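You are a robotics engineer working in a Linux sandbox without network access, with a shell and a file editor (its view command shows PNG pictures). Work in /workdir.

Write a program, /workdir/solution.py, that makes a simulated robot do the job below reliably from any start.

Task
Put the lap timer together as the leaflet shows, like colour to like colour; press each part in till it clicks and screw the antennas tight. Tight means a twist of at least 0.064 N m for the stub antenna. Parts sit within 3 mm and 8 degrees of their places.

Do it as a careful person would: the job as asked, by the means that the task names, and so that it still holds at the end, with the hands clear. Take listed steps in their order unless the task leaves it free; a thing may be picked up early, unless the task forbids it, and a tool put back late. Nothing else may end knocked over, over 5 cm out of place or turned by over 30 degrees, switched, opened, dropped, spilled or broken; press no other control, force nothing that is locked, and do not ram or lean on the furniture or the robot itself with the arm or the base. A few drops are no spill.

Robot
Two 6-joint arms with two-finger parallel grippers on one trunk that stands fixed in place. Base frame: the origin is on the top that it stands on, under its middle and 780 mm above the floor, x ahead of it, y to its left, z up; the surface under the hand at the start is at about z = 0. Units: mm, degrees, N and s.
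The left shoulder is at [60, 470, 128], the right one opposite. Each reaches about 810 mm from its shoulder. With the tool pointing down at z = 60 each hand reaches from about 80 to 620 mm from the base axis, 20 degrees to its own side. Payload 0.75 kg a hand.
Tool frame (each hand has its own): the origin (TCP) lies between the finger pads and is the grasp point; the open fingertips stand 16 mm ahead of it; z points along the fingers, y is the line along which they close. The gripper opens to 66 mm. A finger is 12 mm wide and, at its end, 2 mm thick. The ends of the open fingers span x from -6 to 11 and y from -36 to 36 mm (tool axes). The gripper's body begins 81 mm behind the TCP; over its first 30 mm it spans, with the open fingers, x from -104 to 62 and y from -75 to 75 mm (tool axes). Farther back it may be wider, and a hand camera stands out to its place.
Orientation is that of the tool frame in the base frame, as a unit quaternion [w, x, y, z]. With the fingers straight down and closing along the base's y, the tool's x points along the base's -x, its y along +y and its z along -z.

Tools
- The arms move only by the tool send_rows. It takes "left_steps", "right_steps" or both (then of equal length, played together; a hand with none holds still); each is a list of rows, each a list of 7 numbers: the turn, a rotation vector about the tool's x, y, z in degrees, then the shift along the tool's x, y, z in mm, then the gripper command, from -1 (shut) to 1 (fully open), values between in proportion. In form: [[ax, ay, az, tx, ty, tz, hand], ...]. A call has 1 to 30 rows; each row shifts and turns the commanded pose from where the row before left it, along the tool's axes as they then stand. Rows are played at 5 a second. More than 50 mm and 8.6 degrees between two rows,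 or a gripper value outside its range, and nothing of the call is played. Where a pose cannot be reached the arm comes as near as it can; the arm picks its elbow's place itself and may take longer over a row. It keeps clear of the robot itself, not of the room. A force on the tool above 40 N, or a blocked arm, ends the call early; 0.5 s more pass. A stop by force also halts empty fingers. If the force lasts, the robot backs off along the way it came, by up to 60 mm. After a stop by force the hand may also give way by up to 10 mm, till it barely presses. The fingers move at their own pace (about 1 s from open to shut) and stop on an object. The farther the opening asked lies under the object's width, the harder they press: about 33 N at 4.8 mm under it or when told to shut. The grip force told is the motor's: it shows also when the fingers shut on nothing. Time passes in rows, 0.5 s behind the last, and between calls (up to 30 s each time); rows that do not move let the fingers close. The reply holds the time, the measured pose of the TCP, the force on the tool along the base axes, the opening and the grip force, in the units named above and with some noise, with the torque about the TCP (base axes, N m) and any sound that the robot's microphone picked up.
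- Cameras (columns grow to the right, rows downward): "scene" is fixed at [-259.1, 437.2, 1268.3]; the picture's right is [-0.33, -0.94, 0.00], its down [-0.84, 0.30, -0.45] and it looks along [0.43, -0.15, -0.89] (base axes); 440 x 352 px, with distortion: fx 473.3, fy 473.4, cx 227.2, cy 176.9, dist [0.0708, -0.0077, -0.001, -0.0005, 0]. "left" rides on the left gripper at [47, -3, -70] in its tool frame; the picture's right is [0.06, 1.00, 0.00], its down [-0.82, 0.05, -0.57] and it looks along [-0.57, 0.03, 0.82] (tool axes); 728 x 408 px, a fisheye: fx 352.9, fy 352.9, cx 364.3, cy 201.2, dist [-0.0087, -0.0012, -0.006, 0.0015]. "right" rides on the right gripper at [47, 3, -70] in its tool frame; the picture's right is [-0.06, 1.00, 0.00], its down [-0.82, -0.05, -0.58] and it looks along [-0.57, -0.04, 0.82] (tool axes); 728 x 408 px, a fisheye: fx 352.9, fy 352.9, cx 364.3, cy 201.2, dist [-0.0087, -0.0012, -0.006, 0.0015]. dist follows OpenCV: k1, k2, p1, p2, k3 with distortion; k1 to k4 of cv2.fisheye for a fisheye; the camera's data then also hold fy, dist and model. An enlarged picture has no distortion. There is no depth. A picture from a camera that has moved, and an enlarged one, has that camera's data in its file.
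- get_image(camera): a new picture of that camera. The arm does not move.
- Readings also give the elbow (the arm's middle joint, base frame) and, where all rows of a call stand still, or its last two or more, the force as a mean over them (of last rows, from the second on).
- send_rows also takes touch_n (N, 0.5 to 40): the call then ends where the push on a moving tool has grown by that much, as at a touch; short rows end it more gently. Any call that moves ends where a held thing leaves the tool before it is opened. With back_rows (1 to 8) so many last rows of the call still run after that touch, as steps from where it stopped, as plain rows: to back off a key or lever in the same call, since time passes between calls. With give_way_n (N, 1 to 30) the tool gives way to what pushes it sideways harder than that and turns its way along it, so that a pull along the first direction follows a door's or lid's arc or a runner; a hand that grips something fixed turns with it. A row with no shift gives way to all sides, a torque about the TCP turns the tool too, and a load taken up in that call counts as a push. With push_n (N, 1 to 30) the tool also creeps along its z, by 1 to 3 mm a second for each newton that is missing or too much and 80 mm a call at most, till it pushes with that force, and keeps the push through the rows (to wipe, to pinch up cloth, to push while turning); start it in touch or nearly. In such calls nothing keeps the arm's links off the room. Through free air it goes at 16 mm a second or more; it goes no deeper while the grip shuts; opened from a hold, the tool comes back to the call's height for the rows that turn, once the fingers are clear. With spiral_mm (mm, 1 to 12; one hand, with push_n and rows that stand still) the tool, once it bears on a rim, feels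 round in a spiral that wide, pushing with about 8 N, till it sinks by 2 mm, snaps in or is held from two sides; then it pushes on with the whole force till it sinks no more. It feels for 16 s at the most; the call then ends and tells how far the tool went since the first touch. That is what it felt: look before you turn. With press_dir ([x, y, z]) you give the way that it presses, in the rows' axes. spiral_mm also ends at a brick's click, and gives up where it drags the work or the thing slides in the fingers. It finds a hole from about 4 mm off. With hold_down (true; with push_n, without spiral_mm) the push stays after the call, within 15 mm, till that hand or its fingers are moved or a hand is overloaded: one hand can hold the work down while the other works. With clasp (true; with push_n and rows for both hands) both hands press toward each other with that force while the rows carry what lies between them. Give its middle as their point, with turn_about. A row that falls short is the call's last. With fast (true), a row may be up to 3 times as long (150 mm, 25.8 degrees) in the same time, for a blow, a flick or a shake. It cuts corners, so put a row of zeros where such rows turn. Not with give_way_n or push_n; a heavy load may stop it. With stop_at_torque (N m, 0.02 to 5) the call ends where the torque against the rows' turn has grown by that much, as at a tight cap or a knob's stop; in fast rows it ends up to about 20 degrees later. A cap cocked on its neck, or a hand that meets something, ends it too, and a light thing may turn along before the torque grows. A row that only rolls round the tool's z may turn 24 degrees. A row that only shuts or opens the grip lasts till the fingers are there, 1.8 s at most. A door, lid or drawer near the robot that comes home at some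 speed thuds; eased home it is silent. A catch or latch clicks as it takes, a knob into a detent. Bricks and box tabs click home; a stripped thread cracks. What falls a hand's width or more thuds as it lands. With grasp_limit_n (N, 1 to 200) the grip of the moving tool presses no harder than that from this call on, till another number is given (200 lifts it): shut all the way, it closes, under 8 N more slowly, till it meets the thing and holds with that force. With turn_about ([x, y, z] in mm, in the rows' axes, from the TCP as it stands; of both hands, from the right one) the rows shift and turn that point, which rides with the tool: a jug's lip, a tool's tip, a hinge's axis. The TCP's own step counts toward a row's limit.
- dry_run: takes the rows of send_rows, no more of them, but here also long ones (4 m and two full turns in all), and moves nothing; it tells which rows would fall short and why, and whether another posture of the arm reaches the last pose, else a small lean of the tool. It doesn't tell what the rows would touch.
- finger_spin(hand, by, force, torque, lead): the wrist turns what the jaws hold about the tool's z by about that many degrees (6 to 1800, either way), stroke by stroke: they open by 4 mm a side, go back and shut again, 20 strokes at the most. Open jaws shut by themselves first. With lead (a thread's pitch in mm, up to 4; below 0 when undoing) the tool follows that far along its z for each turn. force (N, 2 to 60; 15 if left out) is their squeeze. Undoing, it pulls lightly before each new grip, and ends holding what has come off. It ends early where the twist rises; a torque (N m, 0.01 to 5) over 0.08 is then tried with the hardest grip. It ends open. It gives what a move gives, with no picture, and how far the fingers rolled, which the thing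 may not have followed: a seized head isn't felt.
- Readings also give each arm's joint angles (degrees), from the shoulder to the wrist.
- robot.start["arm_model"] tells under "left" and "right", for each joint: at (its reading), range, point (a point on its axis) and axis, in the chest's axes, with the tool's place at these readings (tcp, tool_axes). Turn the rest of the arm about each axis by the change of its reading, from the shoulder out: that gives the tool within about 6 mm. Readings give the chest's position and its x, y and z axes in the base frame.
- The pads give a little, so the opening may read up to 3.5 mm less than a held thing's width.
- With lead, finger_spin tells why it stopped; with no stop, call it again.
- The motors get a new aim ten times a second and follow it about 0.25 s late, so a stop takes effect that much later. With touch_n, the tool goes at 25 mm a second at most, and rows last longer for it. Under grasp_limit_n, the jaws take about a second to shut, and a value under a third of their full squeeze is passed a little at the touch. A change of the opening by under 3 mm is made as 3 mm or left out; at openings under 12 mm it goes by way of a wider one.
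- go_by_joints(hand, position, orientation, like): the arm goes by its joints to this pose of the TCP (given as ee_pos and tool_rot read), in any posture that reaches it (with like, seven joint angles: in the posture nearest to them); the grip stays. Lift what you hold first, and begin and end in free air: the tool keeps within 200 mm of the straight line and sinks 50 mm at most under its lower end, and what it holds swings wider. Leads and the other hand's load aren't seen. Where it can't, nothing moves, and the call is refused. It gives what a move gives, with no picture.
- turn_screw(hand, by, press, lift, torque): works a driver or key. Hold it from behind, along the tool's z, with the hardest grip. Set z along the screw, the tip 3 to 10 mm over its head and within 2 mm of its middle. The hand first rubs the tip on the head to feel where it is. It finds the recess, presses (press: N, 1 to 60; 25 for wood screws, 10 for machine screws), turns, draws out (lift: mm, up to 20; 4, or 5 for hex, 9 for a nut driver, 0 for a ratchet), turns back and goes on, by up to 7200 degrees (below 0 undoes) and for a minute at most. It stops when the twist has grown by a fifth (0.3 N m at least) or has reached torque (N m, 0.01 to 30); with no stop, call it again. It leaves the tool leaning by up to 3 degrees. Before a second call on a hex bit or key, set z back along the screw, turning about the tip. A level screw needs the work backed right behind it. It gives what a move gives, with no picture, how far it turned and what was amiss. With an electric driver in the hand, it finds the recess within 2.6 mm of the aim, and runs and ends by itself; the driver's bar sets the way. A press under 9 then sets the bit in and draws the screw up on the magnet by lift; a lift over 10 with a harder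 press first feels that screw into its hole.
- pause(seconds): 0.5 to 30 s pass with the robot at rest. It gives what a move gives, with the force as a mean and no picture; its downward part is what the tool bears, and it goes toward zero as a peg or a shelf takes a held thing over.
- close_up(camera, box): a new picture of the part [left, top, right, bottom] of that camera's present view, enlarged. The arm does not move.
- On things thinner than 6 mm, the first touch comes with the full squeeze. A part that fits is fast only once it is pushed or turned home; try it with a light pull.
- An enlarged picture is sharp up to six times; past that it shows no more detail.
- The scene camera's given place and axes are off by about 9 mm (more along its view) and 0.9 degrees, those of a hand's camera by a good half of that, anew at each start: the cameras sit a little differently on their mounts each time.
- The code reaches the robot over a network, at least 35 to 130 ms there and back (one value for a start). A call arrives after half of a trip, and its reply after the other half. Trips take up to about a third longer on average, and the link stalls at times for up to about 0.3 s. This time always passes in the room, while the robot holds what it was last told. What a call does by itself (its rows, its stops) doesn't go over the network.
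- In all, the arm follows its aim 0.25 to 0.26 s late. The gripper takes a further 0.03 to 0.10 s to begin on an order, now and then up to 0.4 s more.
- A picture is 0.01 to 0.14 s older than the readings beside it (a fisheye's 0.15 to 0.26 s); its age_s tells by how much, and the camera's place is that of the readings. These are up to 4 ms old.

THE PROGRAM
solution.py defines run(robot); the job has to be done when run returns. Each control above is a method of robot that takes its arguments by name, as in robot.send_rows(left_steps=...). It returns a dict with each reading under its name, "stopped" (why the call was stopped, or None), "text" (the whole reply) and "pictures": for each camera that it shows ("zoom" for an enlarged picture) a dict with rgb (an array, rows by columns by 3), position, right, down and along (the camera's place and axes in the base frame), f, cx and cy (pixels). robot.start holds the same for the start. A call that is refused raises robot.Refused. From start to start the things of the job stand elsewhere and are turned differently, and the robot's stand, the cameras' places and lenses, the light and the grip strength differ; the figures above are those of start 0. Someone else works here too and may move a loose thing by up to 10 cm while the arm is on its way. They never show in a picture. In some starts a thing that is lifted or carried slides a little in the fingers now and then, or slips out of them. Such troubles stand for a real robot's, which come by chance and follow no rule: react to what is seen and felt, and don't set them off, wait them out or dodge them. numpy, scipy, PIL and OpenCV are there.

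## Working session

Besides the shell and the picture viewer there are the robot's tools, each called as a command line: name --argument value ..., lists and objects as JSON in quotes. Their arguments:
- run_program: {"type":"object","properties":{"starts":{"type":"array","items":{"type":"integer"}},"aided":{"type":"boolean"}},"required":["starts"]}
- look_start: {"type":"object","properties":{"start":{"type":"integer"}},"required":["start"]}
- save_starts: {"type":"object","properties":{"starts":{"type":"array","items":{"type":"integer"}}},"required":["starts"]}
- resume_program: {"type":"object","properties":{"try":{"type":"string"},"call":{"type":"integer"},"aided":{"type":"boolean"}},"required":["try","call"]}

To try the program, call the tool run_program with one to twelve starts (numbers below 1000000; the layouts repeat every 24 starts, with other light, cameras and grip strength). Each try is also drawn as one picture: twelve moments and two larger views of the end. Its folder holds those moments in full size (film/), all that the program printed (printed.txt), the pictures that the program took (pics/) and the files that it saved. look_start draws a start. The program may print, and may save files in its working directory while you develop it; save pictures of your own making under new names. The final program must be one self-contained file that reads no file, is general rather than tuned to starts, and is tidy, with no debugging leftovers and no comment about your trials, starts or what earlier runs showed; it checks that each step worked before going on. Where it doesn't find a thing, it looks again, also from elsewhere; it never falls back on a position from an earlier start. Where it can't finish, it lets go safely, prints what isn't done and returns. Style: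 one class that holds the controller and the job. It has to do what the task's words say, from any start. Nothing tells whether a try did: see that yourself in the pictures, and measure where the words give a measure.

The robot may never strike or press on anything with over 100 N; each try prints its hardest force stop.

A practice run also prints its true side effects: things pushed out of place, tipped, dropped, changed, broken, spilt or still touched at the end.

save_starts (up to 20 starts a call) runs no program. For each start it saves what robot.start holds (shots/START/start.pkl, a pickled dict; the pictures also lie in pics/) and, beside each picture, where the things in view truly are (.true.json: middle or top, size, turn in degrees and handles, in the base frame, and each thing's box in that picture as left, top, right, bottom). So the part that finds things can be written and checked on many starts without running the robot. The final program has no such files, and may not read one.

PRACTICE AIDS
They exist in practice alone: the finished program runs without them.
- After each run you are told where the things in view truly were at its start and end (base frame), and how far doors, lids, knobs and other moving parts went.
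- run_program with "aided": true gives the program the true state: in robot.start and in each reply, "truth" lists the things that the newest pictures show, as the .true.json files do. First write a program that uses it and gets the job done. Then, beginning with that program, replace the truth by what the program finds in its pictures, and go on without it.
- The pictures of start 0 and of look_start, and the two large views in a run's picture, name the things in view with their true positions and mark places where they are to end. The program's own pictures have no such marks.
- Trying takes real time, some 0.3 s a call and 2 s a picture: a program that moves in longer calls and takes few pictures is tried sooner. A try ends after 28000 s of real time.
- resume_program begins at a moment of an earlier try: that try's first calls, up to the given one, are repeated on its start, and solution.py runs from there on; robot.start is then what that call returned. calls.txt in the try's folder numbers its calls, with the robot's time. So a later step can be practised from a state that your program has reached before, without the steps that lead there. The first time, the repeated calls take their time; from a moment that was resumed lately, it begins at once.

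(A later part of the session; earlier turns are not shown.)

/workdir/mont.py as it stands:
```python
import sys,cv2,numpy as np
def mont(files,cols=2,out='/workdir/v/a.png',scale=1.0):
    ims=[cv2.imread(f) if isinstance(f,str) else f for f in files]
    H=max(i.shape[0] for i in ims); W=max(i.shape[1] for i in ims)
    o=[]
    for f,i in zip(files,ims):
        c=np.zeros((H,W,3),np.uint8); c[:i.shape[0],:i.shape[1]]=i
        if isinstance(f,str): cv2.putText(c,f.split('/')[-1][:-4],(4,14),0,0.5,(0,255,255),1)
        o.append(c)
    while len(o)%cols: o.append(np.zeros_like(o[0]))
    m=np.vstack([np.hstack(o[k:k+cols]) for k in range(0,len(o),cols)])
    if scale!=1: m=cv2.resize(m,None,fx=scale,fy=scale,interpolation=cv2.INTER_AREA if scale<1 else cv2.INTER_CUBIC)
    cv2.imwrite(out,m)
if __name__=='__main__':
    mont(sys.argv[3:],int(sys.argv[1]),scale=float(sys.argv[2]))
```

View /workdir/v/b.png

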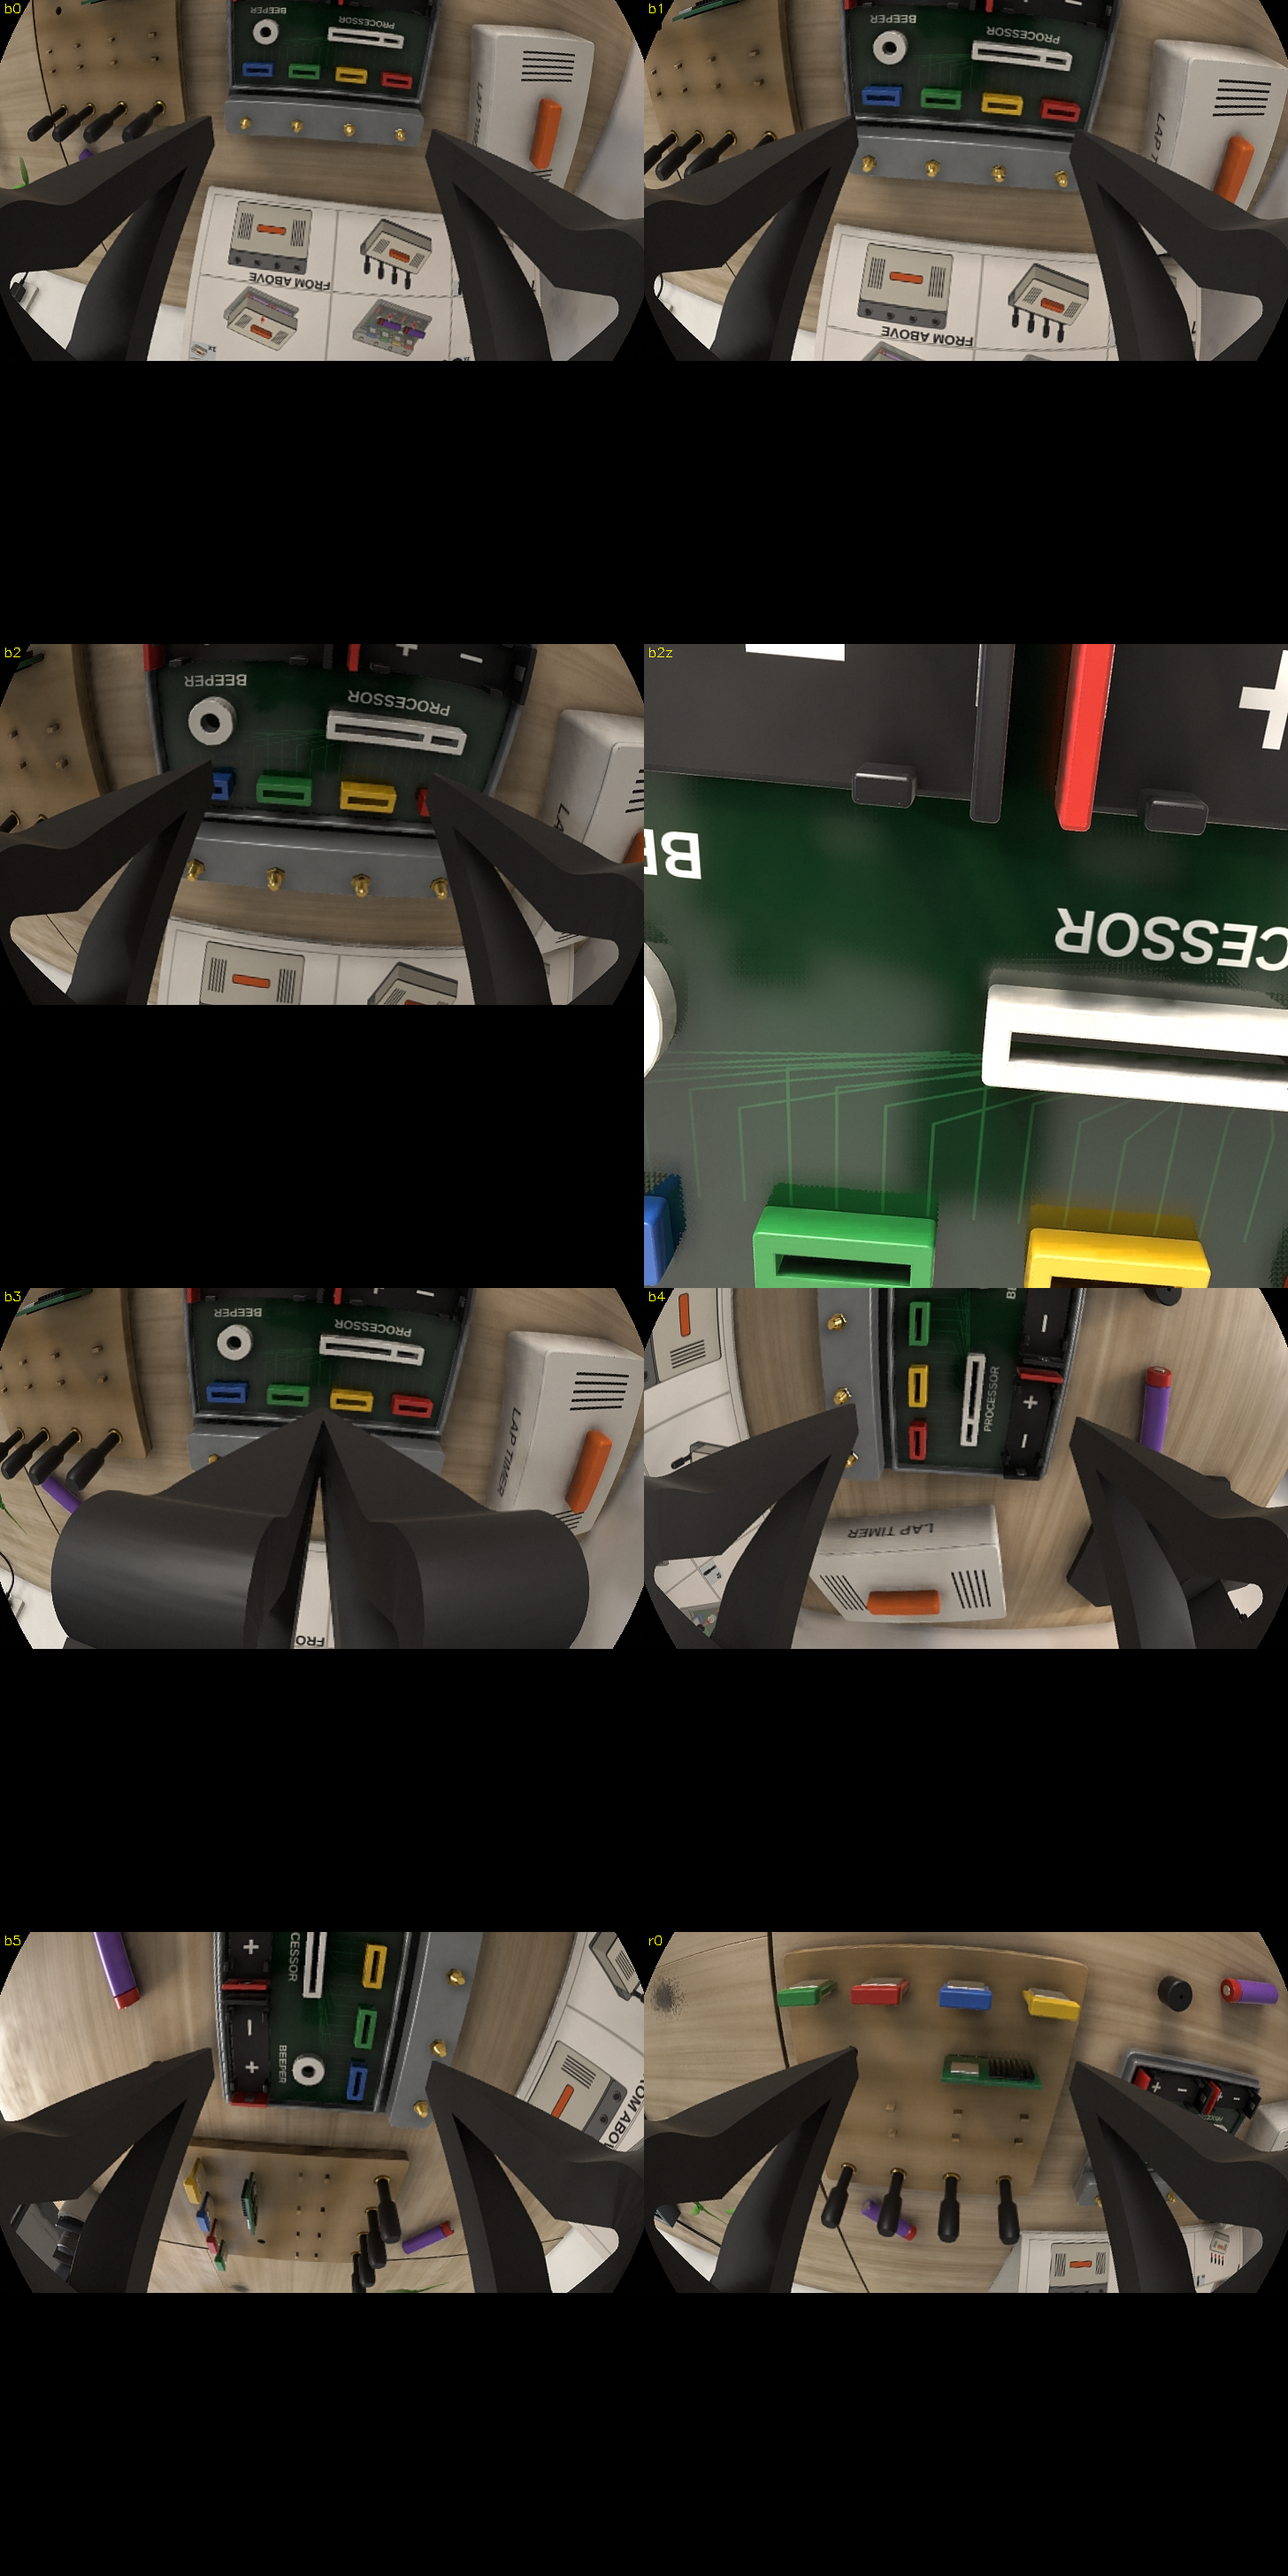

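View /workdir/v/a.png

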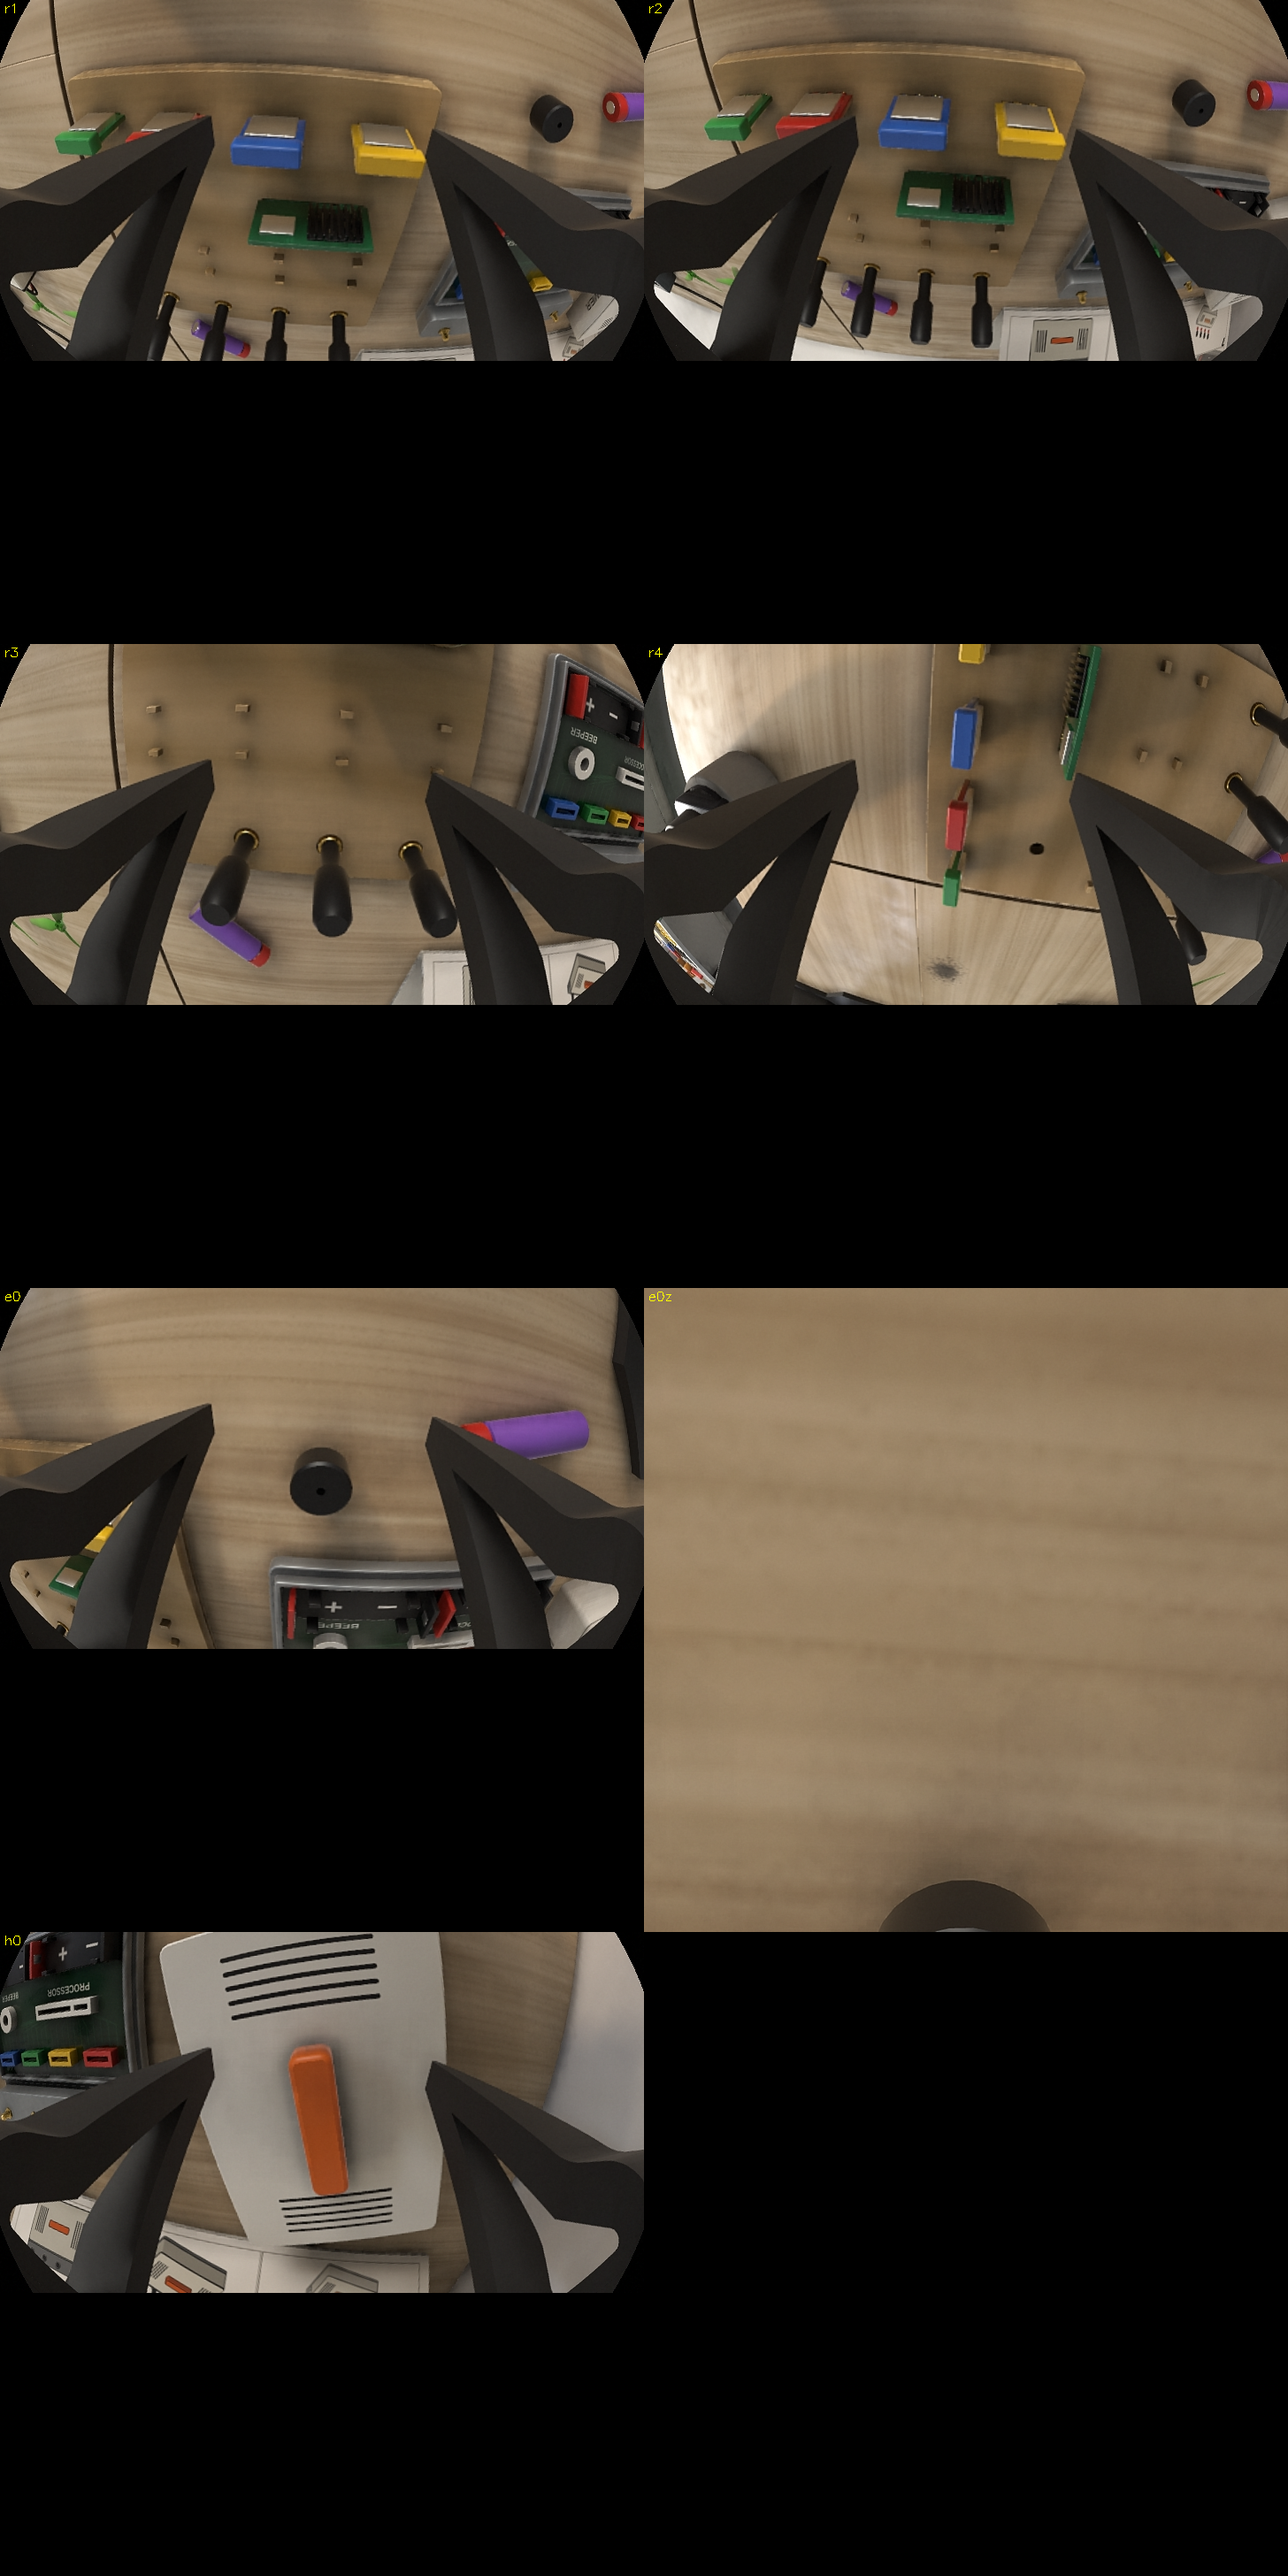

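```bash
cd /workdir && mkdir -p dev && cat > dev/x_head.py <<'E'
import numpy as np, cv2, pickle, time
from scipy.spatial.transform import Rotation as Ro
def pose(r,h='left'):
    q=r[h+'_tool_rot']; return np.array(r[h+'_ee_pos'],float), Ro.from_quat([q[1],q[2],q[3],q[0]]).as_matrix()
DOWN=np.diag([-1.,1,-1])
def rz(a): return Ro.from_euler('z',a,degrees=True).as_matrix()
def ry(a): return Ro.from_euler('y',a,degrees=True).as_matrix()
def rx(a): return Ro.from_euler('x',a,degrees=True).as_matrix()
KNOWN=('time','left_ee','left_tool','left_force','left_torque','left_width','left_grip','left_joint ','left_elbow','right','chest','left joints allow')
def extra(r): return [l for l in r['text'].split('\n') if not l.startswith(KNOWN)]
class X:
    def __init__(s,robot):
        s.robot=robot; s.log=[]; s.cp,s.cR=pose(robot.start); s.last=robot.start; s.g=1; s.moves=[]
    def go(s,p,R=None,g=None,step=30,hold=2,quiet=False,**kw):
        p=np.array(p,float); R=s.cR if R is None else R
        if g is not None: s.g=g
        rv=Ro.from_matrix(s.cR.T@R).as_rotvec(degrees=True)
        n=int(max(1,np.ceil(np.linalg.norm(p-s.cp)/step),np.ceil(np.linalg.norm(rv)/8)))
        rows=[];Rk=s.cR
        for i in range(n):
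            rows.append(list(rv/n)+list(Rk.T@(p-s.cp)/n)+[s.g]); Rk=Rk@Ro.from_rotvec(rv/n,degrees=True).as_matrix()
        rows+=[[0]*6+[s.g]]*hold
        r=s.robot.send_rows(left_steps=[[float(v) for v in x] for x in rows],**kw)
        s.cp,s.cR=p,R; s.last=r
        mp,mR=pose(r); s.moves.append((p,R,{k:v for k,v in r.items() if k!='pictures'}))
        if not quiet or extra(r): print('go',p.round(1),'err',(mp-p).round(1),Ro.from_matrix(mR@R.T).as_rotvec(degrees=True).round(2),r['left_force'],r['left_width'],r['stopped'],extra(r),'t',r['time'])
        if np.linalg.norm(mp-p)>12 or extra(r): s.cp,s.cR=mp,mR
        return r
    def pic(s,name,box=None,cam='left'):
        r=s.robot.get_image(camera=cam) if box is None else s.robot.close_up(camera=cam,box=box)
        p=list(r['pictures'].values())[0]
        s.log.append((name,p,r.get('truth'),{k:v for k,v in s.last.items() if k!='pictures'}))
        cv2.imwrite(name+'.png',p['rgb'][...,::-1])
        return p
    def save(s): pickle.dump(dict(log=s.log,moves=s.moves,start=s.robot.start),open('log.pkl','wb'))
E
cat dev/x_head.py > solution.py; cat >> solution.py <<'E'
def run(robot):
    x=X(robot); W=[174,0,554,380]
    x.go([230,290,200],DOWN); x.pic('b0',[214,0,514,300])
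    x.go([230,290,130]); x.pic('b1',W)
    x.go([270,290,130],ry(15)@DOWN); x.pic('b2',W)
    x.go([330,290,150],ry(25)@DOWN); x.pic('b3',W)
    x.go([215,290,70],ry(-20)@DOWN); x.pic('b4',W)
    x.go([290,320,130],rz(-90)@DOWN); x.pic('b5',W)
    x.go([290,380,80],rz(-90)@ry(-20)@DOWN); x.pic('b6',W)
    x.go([290,300,150],DOWN)
    x.go([290,260,130],rz(90)@DOWN); x.pic('b7',W)
    x.go([340,290,130],rz(150)@DOWN); x.pic('b8',W)
    x.go([290,290,150],DOWN)
    x.go([250,330,70],DOWN); x.pic('b9',W)
    x.go([250,250,70],DOWN); x.pic('b10',W)
    x.go([335,250,70],DOWN); x.pic('b11',W)
    x.go([190,100,160],DOWN); x.pic('r0',W)
    x.go([180,110,70],DOWN); x.pic('r1',W)
    x.go([180,134,70],ry(-25)@DOWN); x.pic('r2',W)
    x.go([170,134,40],ry(-35)@DOWN); x.pic('r3',W)
    x.go([170,134,100],DOWN)
    x.go([210,134,80],rz(-90)@DOWN); x.pic('r4',W)
    x.go([215,160,60],rz(-90)@ry(-25)@DOWN); x.pic('r5',W)
    x.go([240,130,100],rz(-150)@DOWN); x.pic('r6',W)
    x.go([240,130,130],rz(-45)@DOWN)
    x.go([320,110,75],rz(0)@ry(-25)@DOWN); x.pic('r7',W)
    x.go([300,90,150],DOWN); x.pic('r8',W)
    x.go([150,250,150],rz(-70)@DOWN)
    x.go([160,262,35],rz(-70)@ry(-45)@DOWN); x.pic('e0',W)
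    x.go([150,311,100],rz(-166+90)@DOWN); 
    x.go([149,311,50],rz(14)@DOWN); x.pic('c0',W)
    x.go([250,400,160],DOWN); 
    x.go([300,485,170],DOWN); x.pic('h0',W)
    x.go([327,440,170],rz(90)@DOWN); x.pic('h1',W)
    x.go([327,400,110],rz(100)@ry(-20)@DOWN); x.pic('h2',W)
    x.save()
E
```

```text
(no output)
```

run_program --starts '[3]' --aided true

```text
start 3: the program ran to its end; ended at 77 s after 59 calls; force stops 0; side effects: none; picture: runs/007_start3/film.png
truly, at the start (base frame, mm): red receiver card middle [193.0, 42.0, 24.0], turned -90.0 degrees; yellow receiver card middle [193.0, 134.0, 24.0], turned -90.0 degrees; green receiver card middle [193.0, -4.0, 24.0], turned -90.0 degrees; blue receiver card middle [193.0, 88.0, 24.0], turned -90.0 degrees; processor card middle [238.0, 107.0, 24.0], turned -90.0 degrees; round beeper middle [173.0, 225.0, 11.0], turned -142.0 degrees; purple cell middle [436.0, 25.0, 9.0], turned 46.0 degrees; purple cell middle [149.0, 311.0, 9.0], turned -76.0 degrees; timer hood middle [327.0, 485.0, 32.0], turned -167.0 degrees; stub antenna middle [353.0, 134.0, 39.0], turned -90.0 degrees; stub antenna middle [353.0, 88.0, 39.0], turned -90.0 degrees; stub antenna middle [353.0, 42.0, 39.0], turned -90.0 degrees; stub antenna middle [353.0, -4.0, 39.0], turned -90.0 degrees; timer parts rack middle [272.0, 65.0, 10.0], turned -90.0 degrees; timer base middle [297.0, 290.0, 18.0], turned -90.0 degrees; flight battery middle [367.0, -250.0, 19.0], turned -90.0 degrees
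truly, at the end (base frame, mm): red receiver card middle [193.0, 42.0, 24.0], turned -90.0 degrees; yellow receiver card middle [193.0, 134.0, 24.0], turned -90.0 degrees; green receiver card middle [193.0, -4.0, 24.0], turned -90.0 degrees; blue receiver card middle [193.0, 88.0, 24.0], turned -90.0 degrees; processor card middle [238.0, 107.0, 24.0], turned -90.0 degrees; round beeper middle [173.0, 225.0, 11.0], turned -142.0 degrees; purple cell middle [436.0, 25.0, 9.0], turned 46.0 degrees; purple cell middle [149.0, 311.0, 9.0], turned -76.0 degrees; timer hood middle [327.0, 485.0, 32.0], turned -167.0 degrees; stub antenna middle [353.0, 134.0, 39.0], turned -90.0 degrees; stub antenna middle [353.0, 88.0, 39.0], turned -90.0 degrees; stub antenna middle [353.0, 42.0, 39.0], turned -90.0 degrees; stub antenna middle [353.0, -4.0, 39.0], turned -90.0 degrees; timer base middle [297.0, 290.0, 18.0], turned -90.0 degrees; timer leaflet middle [560.0, 374.0, 133.0], turned -94.0 degrees; timer parts rack middle [272.0, 65.0, 10.0], turned -90.0 degrees
.5   0.4  -0.42] [3.7, -5.9, -2.1] 66.0 None ['left_mean force: [3.08, -4.74, -1.52]'] t 46.8
go [240. 130. 100.] err [0.5 2.8 3. ] [-0.86 -0.35  0.6 ] [-2.3, 5.8, -1.2] 66.0 None ['left_mean force: [-2.3, 4.92, -0.87]'] t 49.7
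go [240. 130. 130.] err [ 0.4  0.1 -5.1] [ 0.7   0.2  -0.13] [-0.7, 2.4, -3.1] 66.0 None ['left_mean force: [-0.33, 1.6, -3.47]'] t 53.6
go [320. 110.  75.] err [-0.5 -0.6  6.1] [-0.58 -0.07 -0.01] [-1.7, 3.6, 1.9] 66.0 None ['left_mean force: [-2.11, 3.82, 1.16]'] t 55.9
go [300.  90. 150.] err [-1.1 -0.5 -2.2] [ 0.23 -0.11 -0.46] [-4.6, 7.3, -3.8] 66.0 None ['left_mean force: [-4.35, 6.49, -2.04]'] t 57.8
go [150. 250. 150.] err [ 2.6 -3.8  0.2] [-0.48 -0.08  0.94] [1.9, -5.2, 1.0] 66.0 None ['left_mean force: [1.87, -4.25, -0.1]'] t 60.7
go [160. 262.  35.] err [-7.2 -6.2 54.4] [22.43  8.22 -0.96] [-0.7, 2.5, -2.8] 66.0 stopped in row 5 (left hand): the arm was blocked (upper arm on something outside); the commanded pose is now the measured one ['the left upper arm leant on something, up to 50 N', 'hardest press of base, trunk or arm so far: 50 N', 'stops so far: 1', 'stopped in row 5 (left hand): the arm was blocked (upper arm on something outside); the commanded pose is now the measured one'] t 62.2
go [150. 311. 100.] err [-1.4 -1.5  1.2] [-0.36  0.28  0.29] [-0.9, 0.3, -2.5] 66.0 None ['left_mean force: [-1.53, 2.07, -1.93]', 'hardest press of base, trunk or arm so far: 50 N', 'stops so far: 1'] t 63.9
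go [149. 311.  50.] err [ 2.9 -2.6  2.9] [-0.04 -0.58 -0.11] [-0.2, 0.1, 2.7] 66.0 None ['left_mean force: [0.28, -0.12, 2.99]', 'hardest press of base, trunk or arm so far: 50 N', 'stops so far: 1'] t 67.2
go [250. 400. 160.] err [-2.2  1.2 -4. ] [ 0.    0.23 -0.11] [-3.1, 0.9, -3.0] 66.0 None ['left_mean force: [-2.93, 0.93, -2.61]', 'hardest press of base, trunk or arm so far: 50 N', 'stops so far: 1'] t 69.8
go [300. 485. 170.] err [-1.3 -0.4 -0.3] [-0.34  0.57  0.  ] [-4.5, -1.3, -3.3] 66.0 None ['left_mean force: [-3.76, -0.15, -2.86]', 'hardest press of base, trunk or arm so far: 50 N', 'stops so far: 1'] t 71.5
go [327. 440. 170.] err [-0.1  0.9 -0.2] [-0.16  0.16 -0.32] [-3.4, 1.6, -0.6] 66.0 None ['left_mean force: [-4.14, 0.34, -1.13]', 'hardest press of base, trunk or arm so far: 50 N', 'stops so far: 1'] t 75.0
go [327. 400. 110.] err [ 4.  -0.1  1.2] [ 0.09 -0.58  0.36] [-1.5, 1.0, 0.7] 66.0 None ['left_mean force: [-0.73, 0.15, 0.83]', 'hardest press of base, trunk or arm so far: 50 N', 'stops so far: 1'] t 76.7
```

```bash
cd /workdir; python3 - <<'E'
import pickle,numpy as np
d=pickle.load(open('runs/007_start3/log.pkl','rb'))
for p,R,r in d['moves']:
    print(p,r['left_ee_pos'],r['left_joint angles'],r['left_elbow'],r['stopped'] and r['stopped'][:30])
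print(d['moves'][-1][2].keys())
print([(n,p['f'],p['cx'],p['cy'],p['rgb'].shape) for n,p,_,_ in d['log'][:3]])
E
cd runs/007_start3; python3 ../../mont.py 3 0.8 b0.png b1.png b4.png b5.png b6.png b9.png
```

```text
[230. 290. 200.] [229.9, 289.5, 199.2] [46.7, -20.5, 0.0, 116.5, 0.1, 84.3, 46.4] [26.0, 506.1, 429.8] None
[230. 290. 130.] [229.9, 289.7, 133.9] [46.7, -18.3, 0.0, 127.3, 0.0, 70.5, 46.4] [34.1, 497.0, 432.0] None
[270. 290. 130.] [268.0, 292.1, 126.2] [34.3, -4.2, 0.0, 116.2, 8.7, 80.8, 32.4] [90.9, 448.9, 432.2] None
[330. 290. 150.] [330.3, 288.1, 149.4] [27.2, 9.9, 0.0, 96.1, 11.1, 96.5, 25.9] [158.2, 420.0, 413.0] None
[215. 290.  70.] [218.0, 289.5, 71.0] [63.8, -19.2, 0.0, 144.2, -24.4, 49.0, 79.3] [40.9, 507.9, 431.0] None
[290. 320. 130.] [287.5, 320.8, 128.2] [32.8, -12.9, 0.0, 123.5, 0.6, 69.4, -57.4] [53.1, 474.8, 434.2] None
[290. 380.  80.] [293.2, 377.9, 83.7] [5.7, -14.9, 0.0, 137.6, 24.0, 57.1, -97.9] [40.0, 471.9, 432.9] None
[290. 300. 150.] [287.8, 302.5, 146.7] [36.2, -11.8, 0.0, 118.7, 0.2, 73.5, 36.4] [58.0, 472.1, 433.9] None
[290. 260. 130.] [289.7, 262.3, 130.7] [42.0, -5.7, 0.0, 115.6, 0.2, 70.7, 131.4] [81.8, 450.0, 431.9] None
[340. 290. 130.] [334.8, 286.2, 129.7] [33.4, -2.3, 0.0, 111.9, 0.6, 70.2, 175.2] [100.0, 443.9, 429.9] None
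[290. 290. 150.] [293.8, 288.0, 148.2] [38.0, -9.7, 0.0, 116.3, -0.1, 73.3, 38.1] [67.0, 464.9, 433.9] None
[250. 330.  70.] [248.1, 329.2, 71.1] [36.9, -14.2, 0.0, 137.1, -0.1, 57.5, 36.8] [47.1, 480.1, 433.0] None
[250. 250.  70.] [248.2, 253.8, 71.2] [49.0, -5.0, 0.0, 127.5, -0.1, 57.4, 49.4] [82.0, 445.0, 432.1] None
[335. 250.  70.] [335.0, 247.7, 69.4] [38.8, 6.6, 0.0, 113.5, 0.3, 59.9, 38.1] [133.2, 410.9, 419.0] None
[190. 100. 160.] [191.2, 102.0, 159.4] [70.5, 7.4, 0.0, 94.0, -0.3, 79.0, 70.4] [91.9, 378.0, 417.9] None
[180. 110.  70.] [182.9, 107.2, 72.3] [71.4, 11.1, 0.0, 106.5, -0.2, 62.1, 71.8] [96.9, 360.1, 411.0] None
[180. 134.  70.] [180.3, 119.8, 64.5] [76.7, 9.1, 0.0, 111.9, -12.3, 58.2, 83.0] [84.1, 366.9, 414.9] None
[170. 134.  40.] [180.3, 119.9, 64.5] [76.7, 9.1, 0.0, 111.9, -12.4, 58.2, 83.0] [84.1, 366.9, 414.9] None
[170. 134. 100.] [169.1, 135.9, 97.0] [72.0, 3.5, 0.0, 111.5, -0.2, 64.6, 71.9] [84.0, 396.0, 424.1] None
[210. 134.  80.] [208.2, 135.3, 87.8] [65.9, 6.9, 0.0, 109.1, 0.3, 63.7, -23.9] [99.0, 383.0, 418.9] None
[215. 160.  60.] [215.9, 157.3, 56.8] [55.5, -2.2, 0.0, 131.8, 26.5, 32.9, -55.1] [87.0, 430.0, 429.8] None
[240. 130. 100.] [240.5, 132.8, 103.0] [61.8, 8.2, 0.0, 104.1, 0.0, 66.8, -87.5] [107.8, 380.1, 416.1] None
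[240. 130. 130.] [240.4, 130.1, 124.9] [62.1, 8.3, 0.0, 99.5, -0.1, 73.1, 16.9] [107.8, 380.1, 416.1] None
[320. 110.  75.] [319.5, 109.4, 81.1] [64.0, 14.8, 0.0, 103.2, -27.9, 53.4, 79.2] [119.2, 349.0, 402.9] None
[300.  90. 150.] [298.9, 89.5, 147.8] [58.0, 18.9, 0.0, 79.7, -0.2, 81.6, 57.5] [141.0, 340.1, 393.0] None
[150. 250. 150.] [152.6, 246.2, 150.2] [67.5, -20.4, 0.0, 125.9, 0.1, 74.0, -1.7] [40.8, 515.1, 430.2] None
[160. 262.  35.] [152.8, 255.8, 89.4] [64.5, -31.0, 0.0, 148.8, 3.6, 41.3, -8.6] [15.0, 563.1, 416.1] stopped in row 5 (left hand): 
[150. 311. 100.] [148.6, 309.5, 101.2] [60.6, -29.0, 0.0, 142.2, 0.4, 66.6, -15.3] [14.2, 551.0, 418.9] None
[149. 311.  50.] [151.9, 308.4, 52.9] [60.8, -22.2, 0.0, 148.1, -0.5, 53.9, 75.0] [32.1, 521.1, 428.1] None
[250. 400. 160.] [247.8, 401.2, 156.0] [19.9, -28.8, 0.0, 131.0, 0.2, 78.1, 19.8] [-27.0, 500.9, 420.0] None
[300. 485. 170.] [298.7, 484.6, 169.7] [-3.7, -21.1, 0.0, 122.6, 0.2, 79.1, -3.8] [7.9, 467.1, 429.0] None
[327. 440. 170.] [326.9, 440.9, 169.8] [6.1, -15.8, 0.0, 118.0, 0.1, 77.9, 95.8] [36.0, 472.9, 433.1] None
[327. 400. 110.] [331.0, 399.9, 111.2] [26.1, -3.0, 0.0, 119.1, -16.7, 76.2, 132.1] [99.0, 450.8, 431.1] None
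dict_keys(['stopped', 'text', 'time', 'left_ee_pos', 'left_tool_rot', 'left_force', 'left_mean force', 'left_torque', 'left_width', 'left_gripper_force', 'left_joint angles', 'left_elbow', 'right_ee_pos', 'right_tool_rot', 'right_force', 'right_mean force', 'right_torque', 'right_width', 'right_gripper_force', 'right_joint angles', 'right_elbow', "left joints allow a turn about the tool's z of", 'chest position', 'chest axes', 'hardest press of base, trunk or arm so far', 'stops so far', 'truth'])
[('b0', 701.5, 364.6, 500.2, (728, 728, 3)), ('b1', 525.6, 364.6, 390.9, (728, 728, 3)), ('b2', 525.6, 364.6, 390.9, (728, 728, 3))]
```

View /workdir/v/a.png

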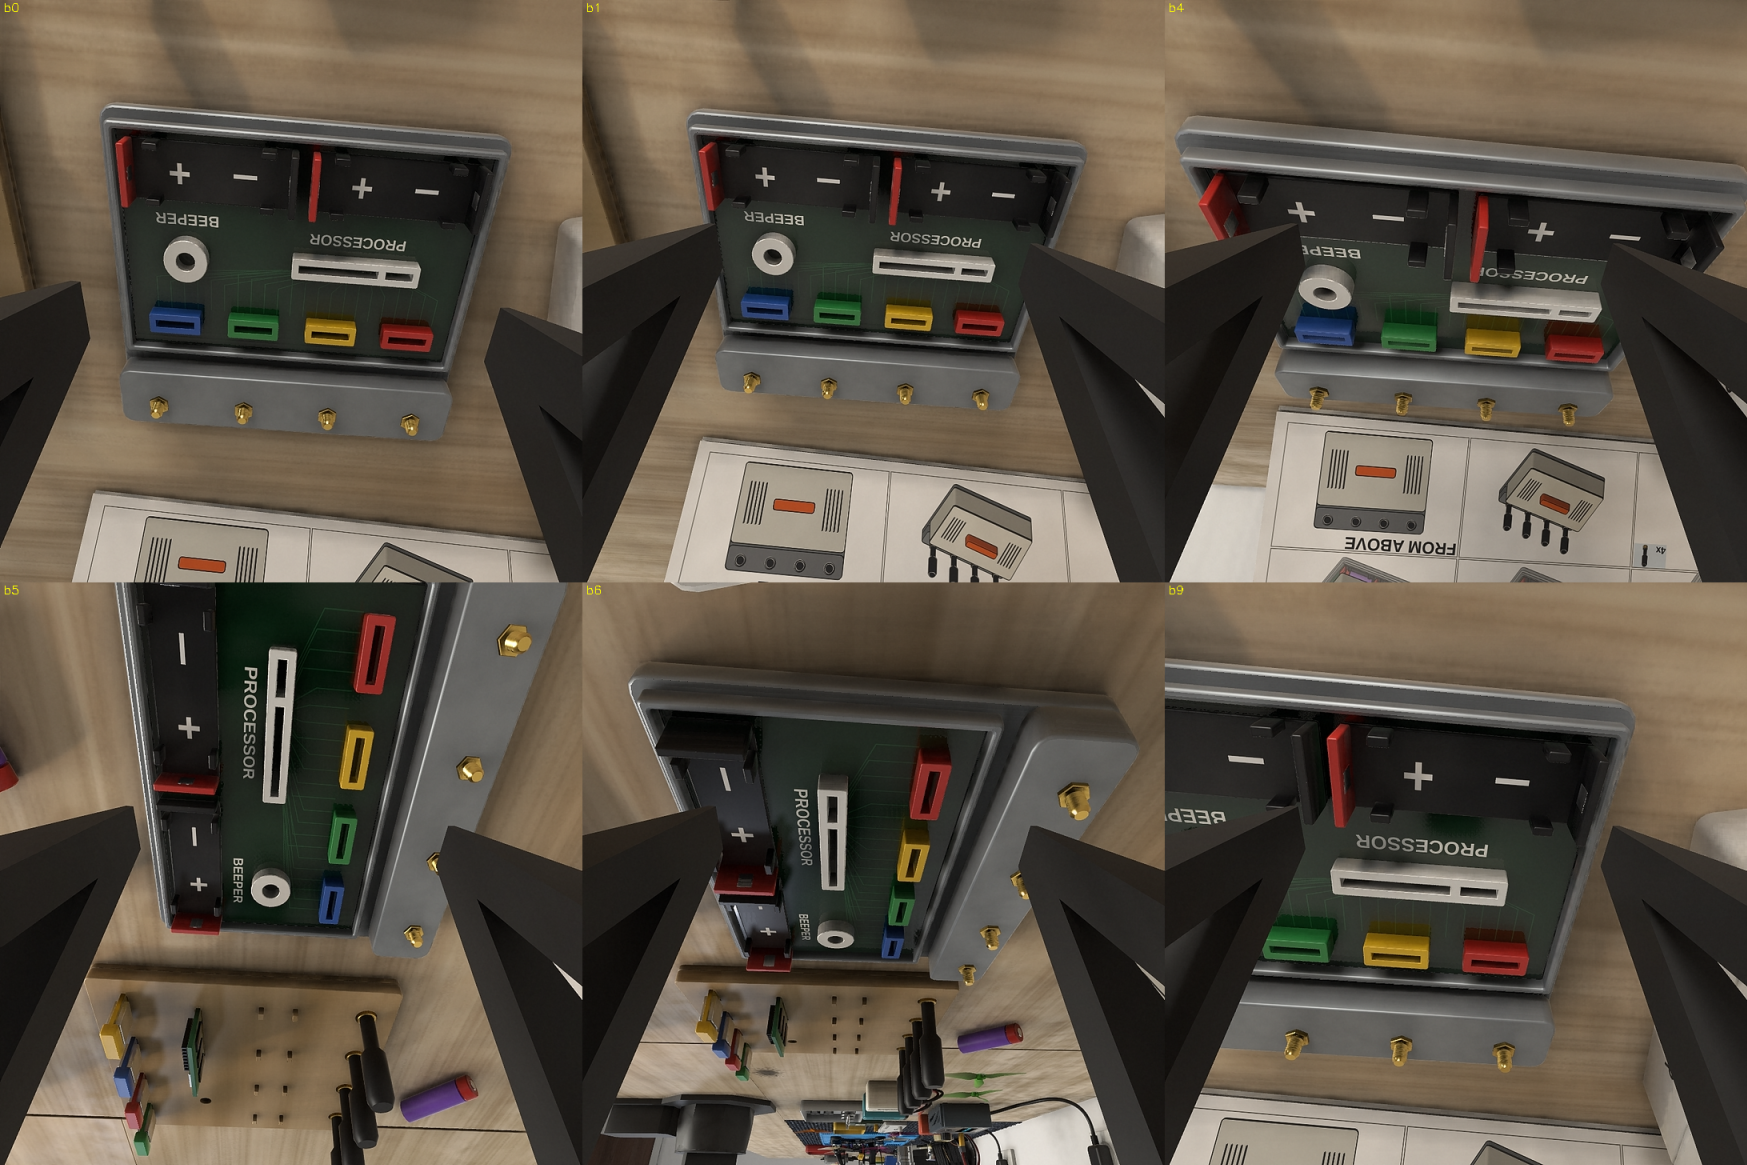

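```bash
cd /workdir/runs/007_start3; grep -n "180. 134.  70\|170. 134.  40" printed.txt | cut -c1-700; python3 ../../mont.py 3 0.8 r1.png r2.png r5.png r6.png r7.png e0.png c0.png h0.png h2.png
```

```text
17:go [180. 134.  70.] err [  0.3 -14.2  -5.5] [ 1.01 14.44  0.22] [1.0, -6.7, -1.5] 66.0 None ["left hand out of reach, approached as far as the arm can: row 3 (row 3: the arm would meet the robot's body; short by 6.0 mm and 6.0 degrees)"] t 39.2
18:go [170. 134.  40.] err [ 10.3 -14.1  24.5] [ 1.03 24.44  0.2 ] [1.8, -6.4, -0.3] 66.0 None ["left hand out of reach, approached as far as the arm can: row 1 (row 1: the arm would meet the robot's body; short by 8.0 mm and 6.0 degrees)"] t 40.1
```

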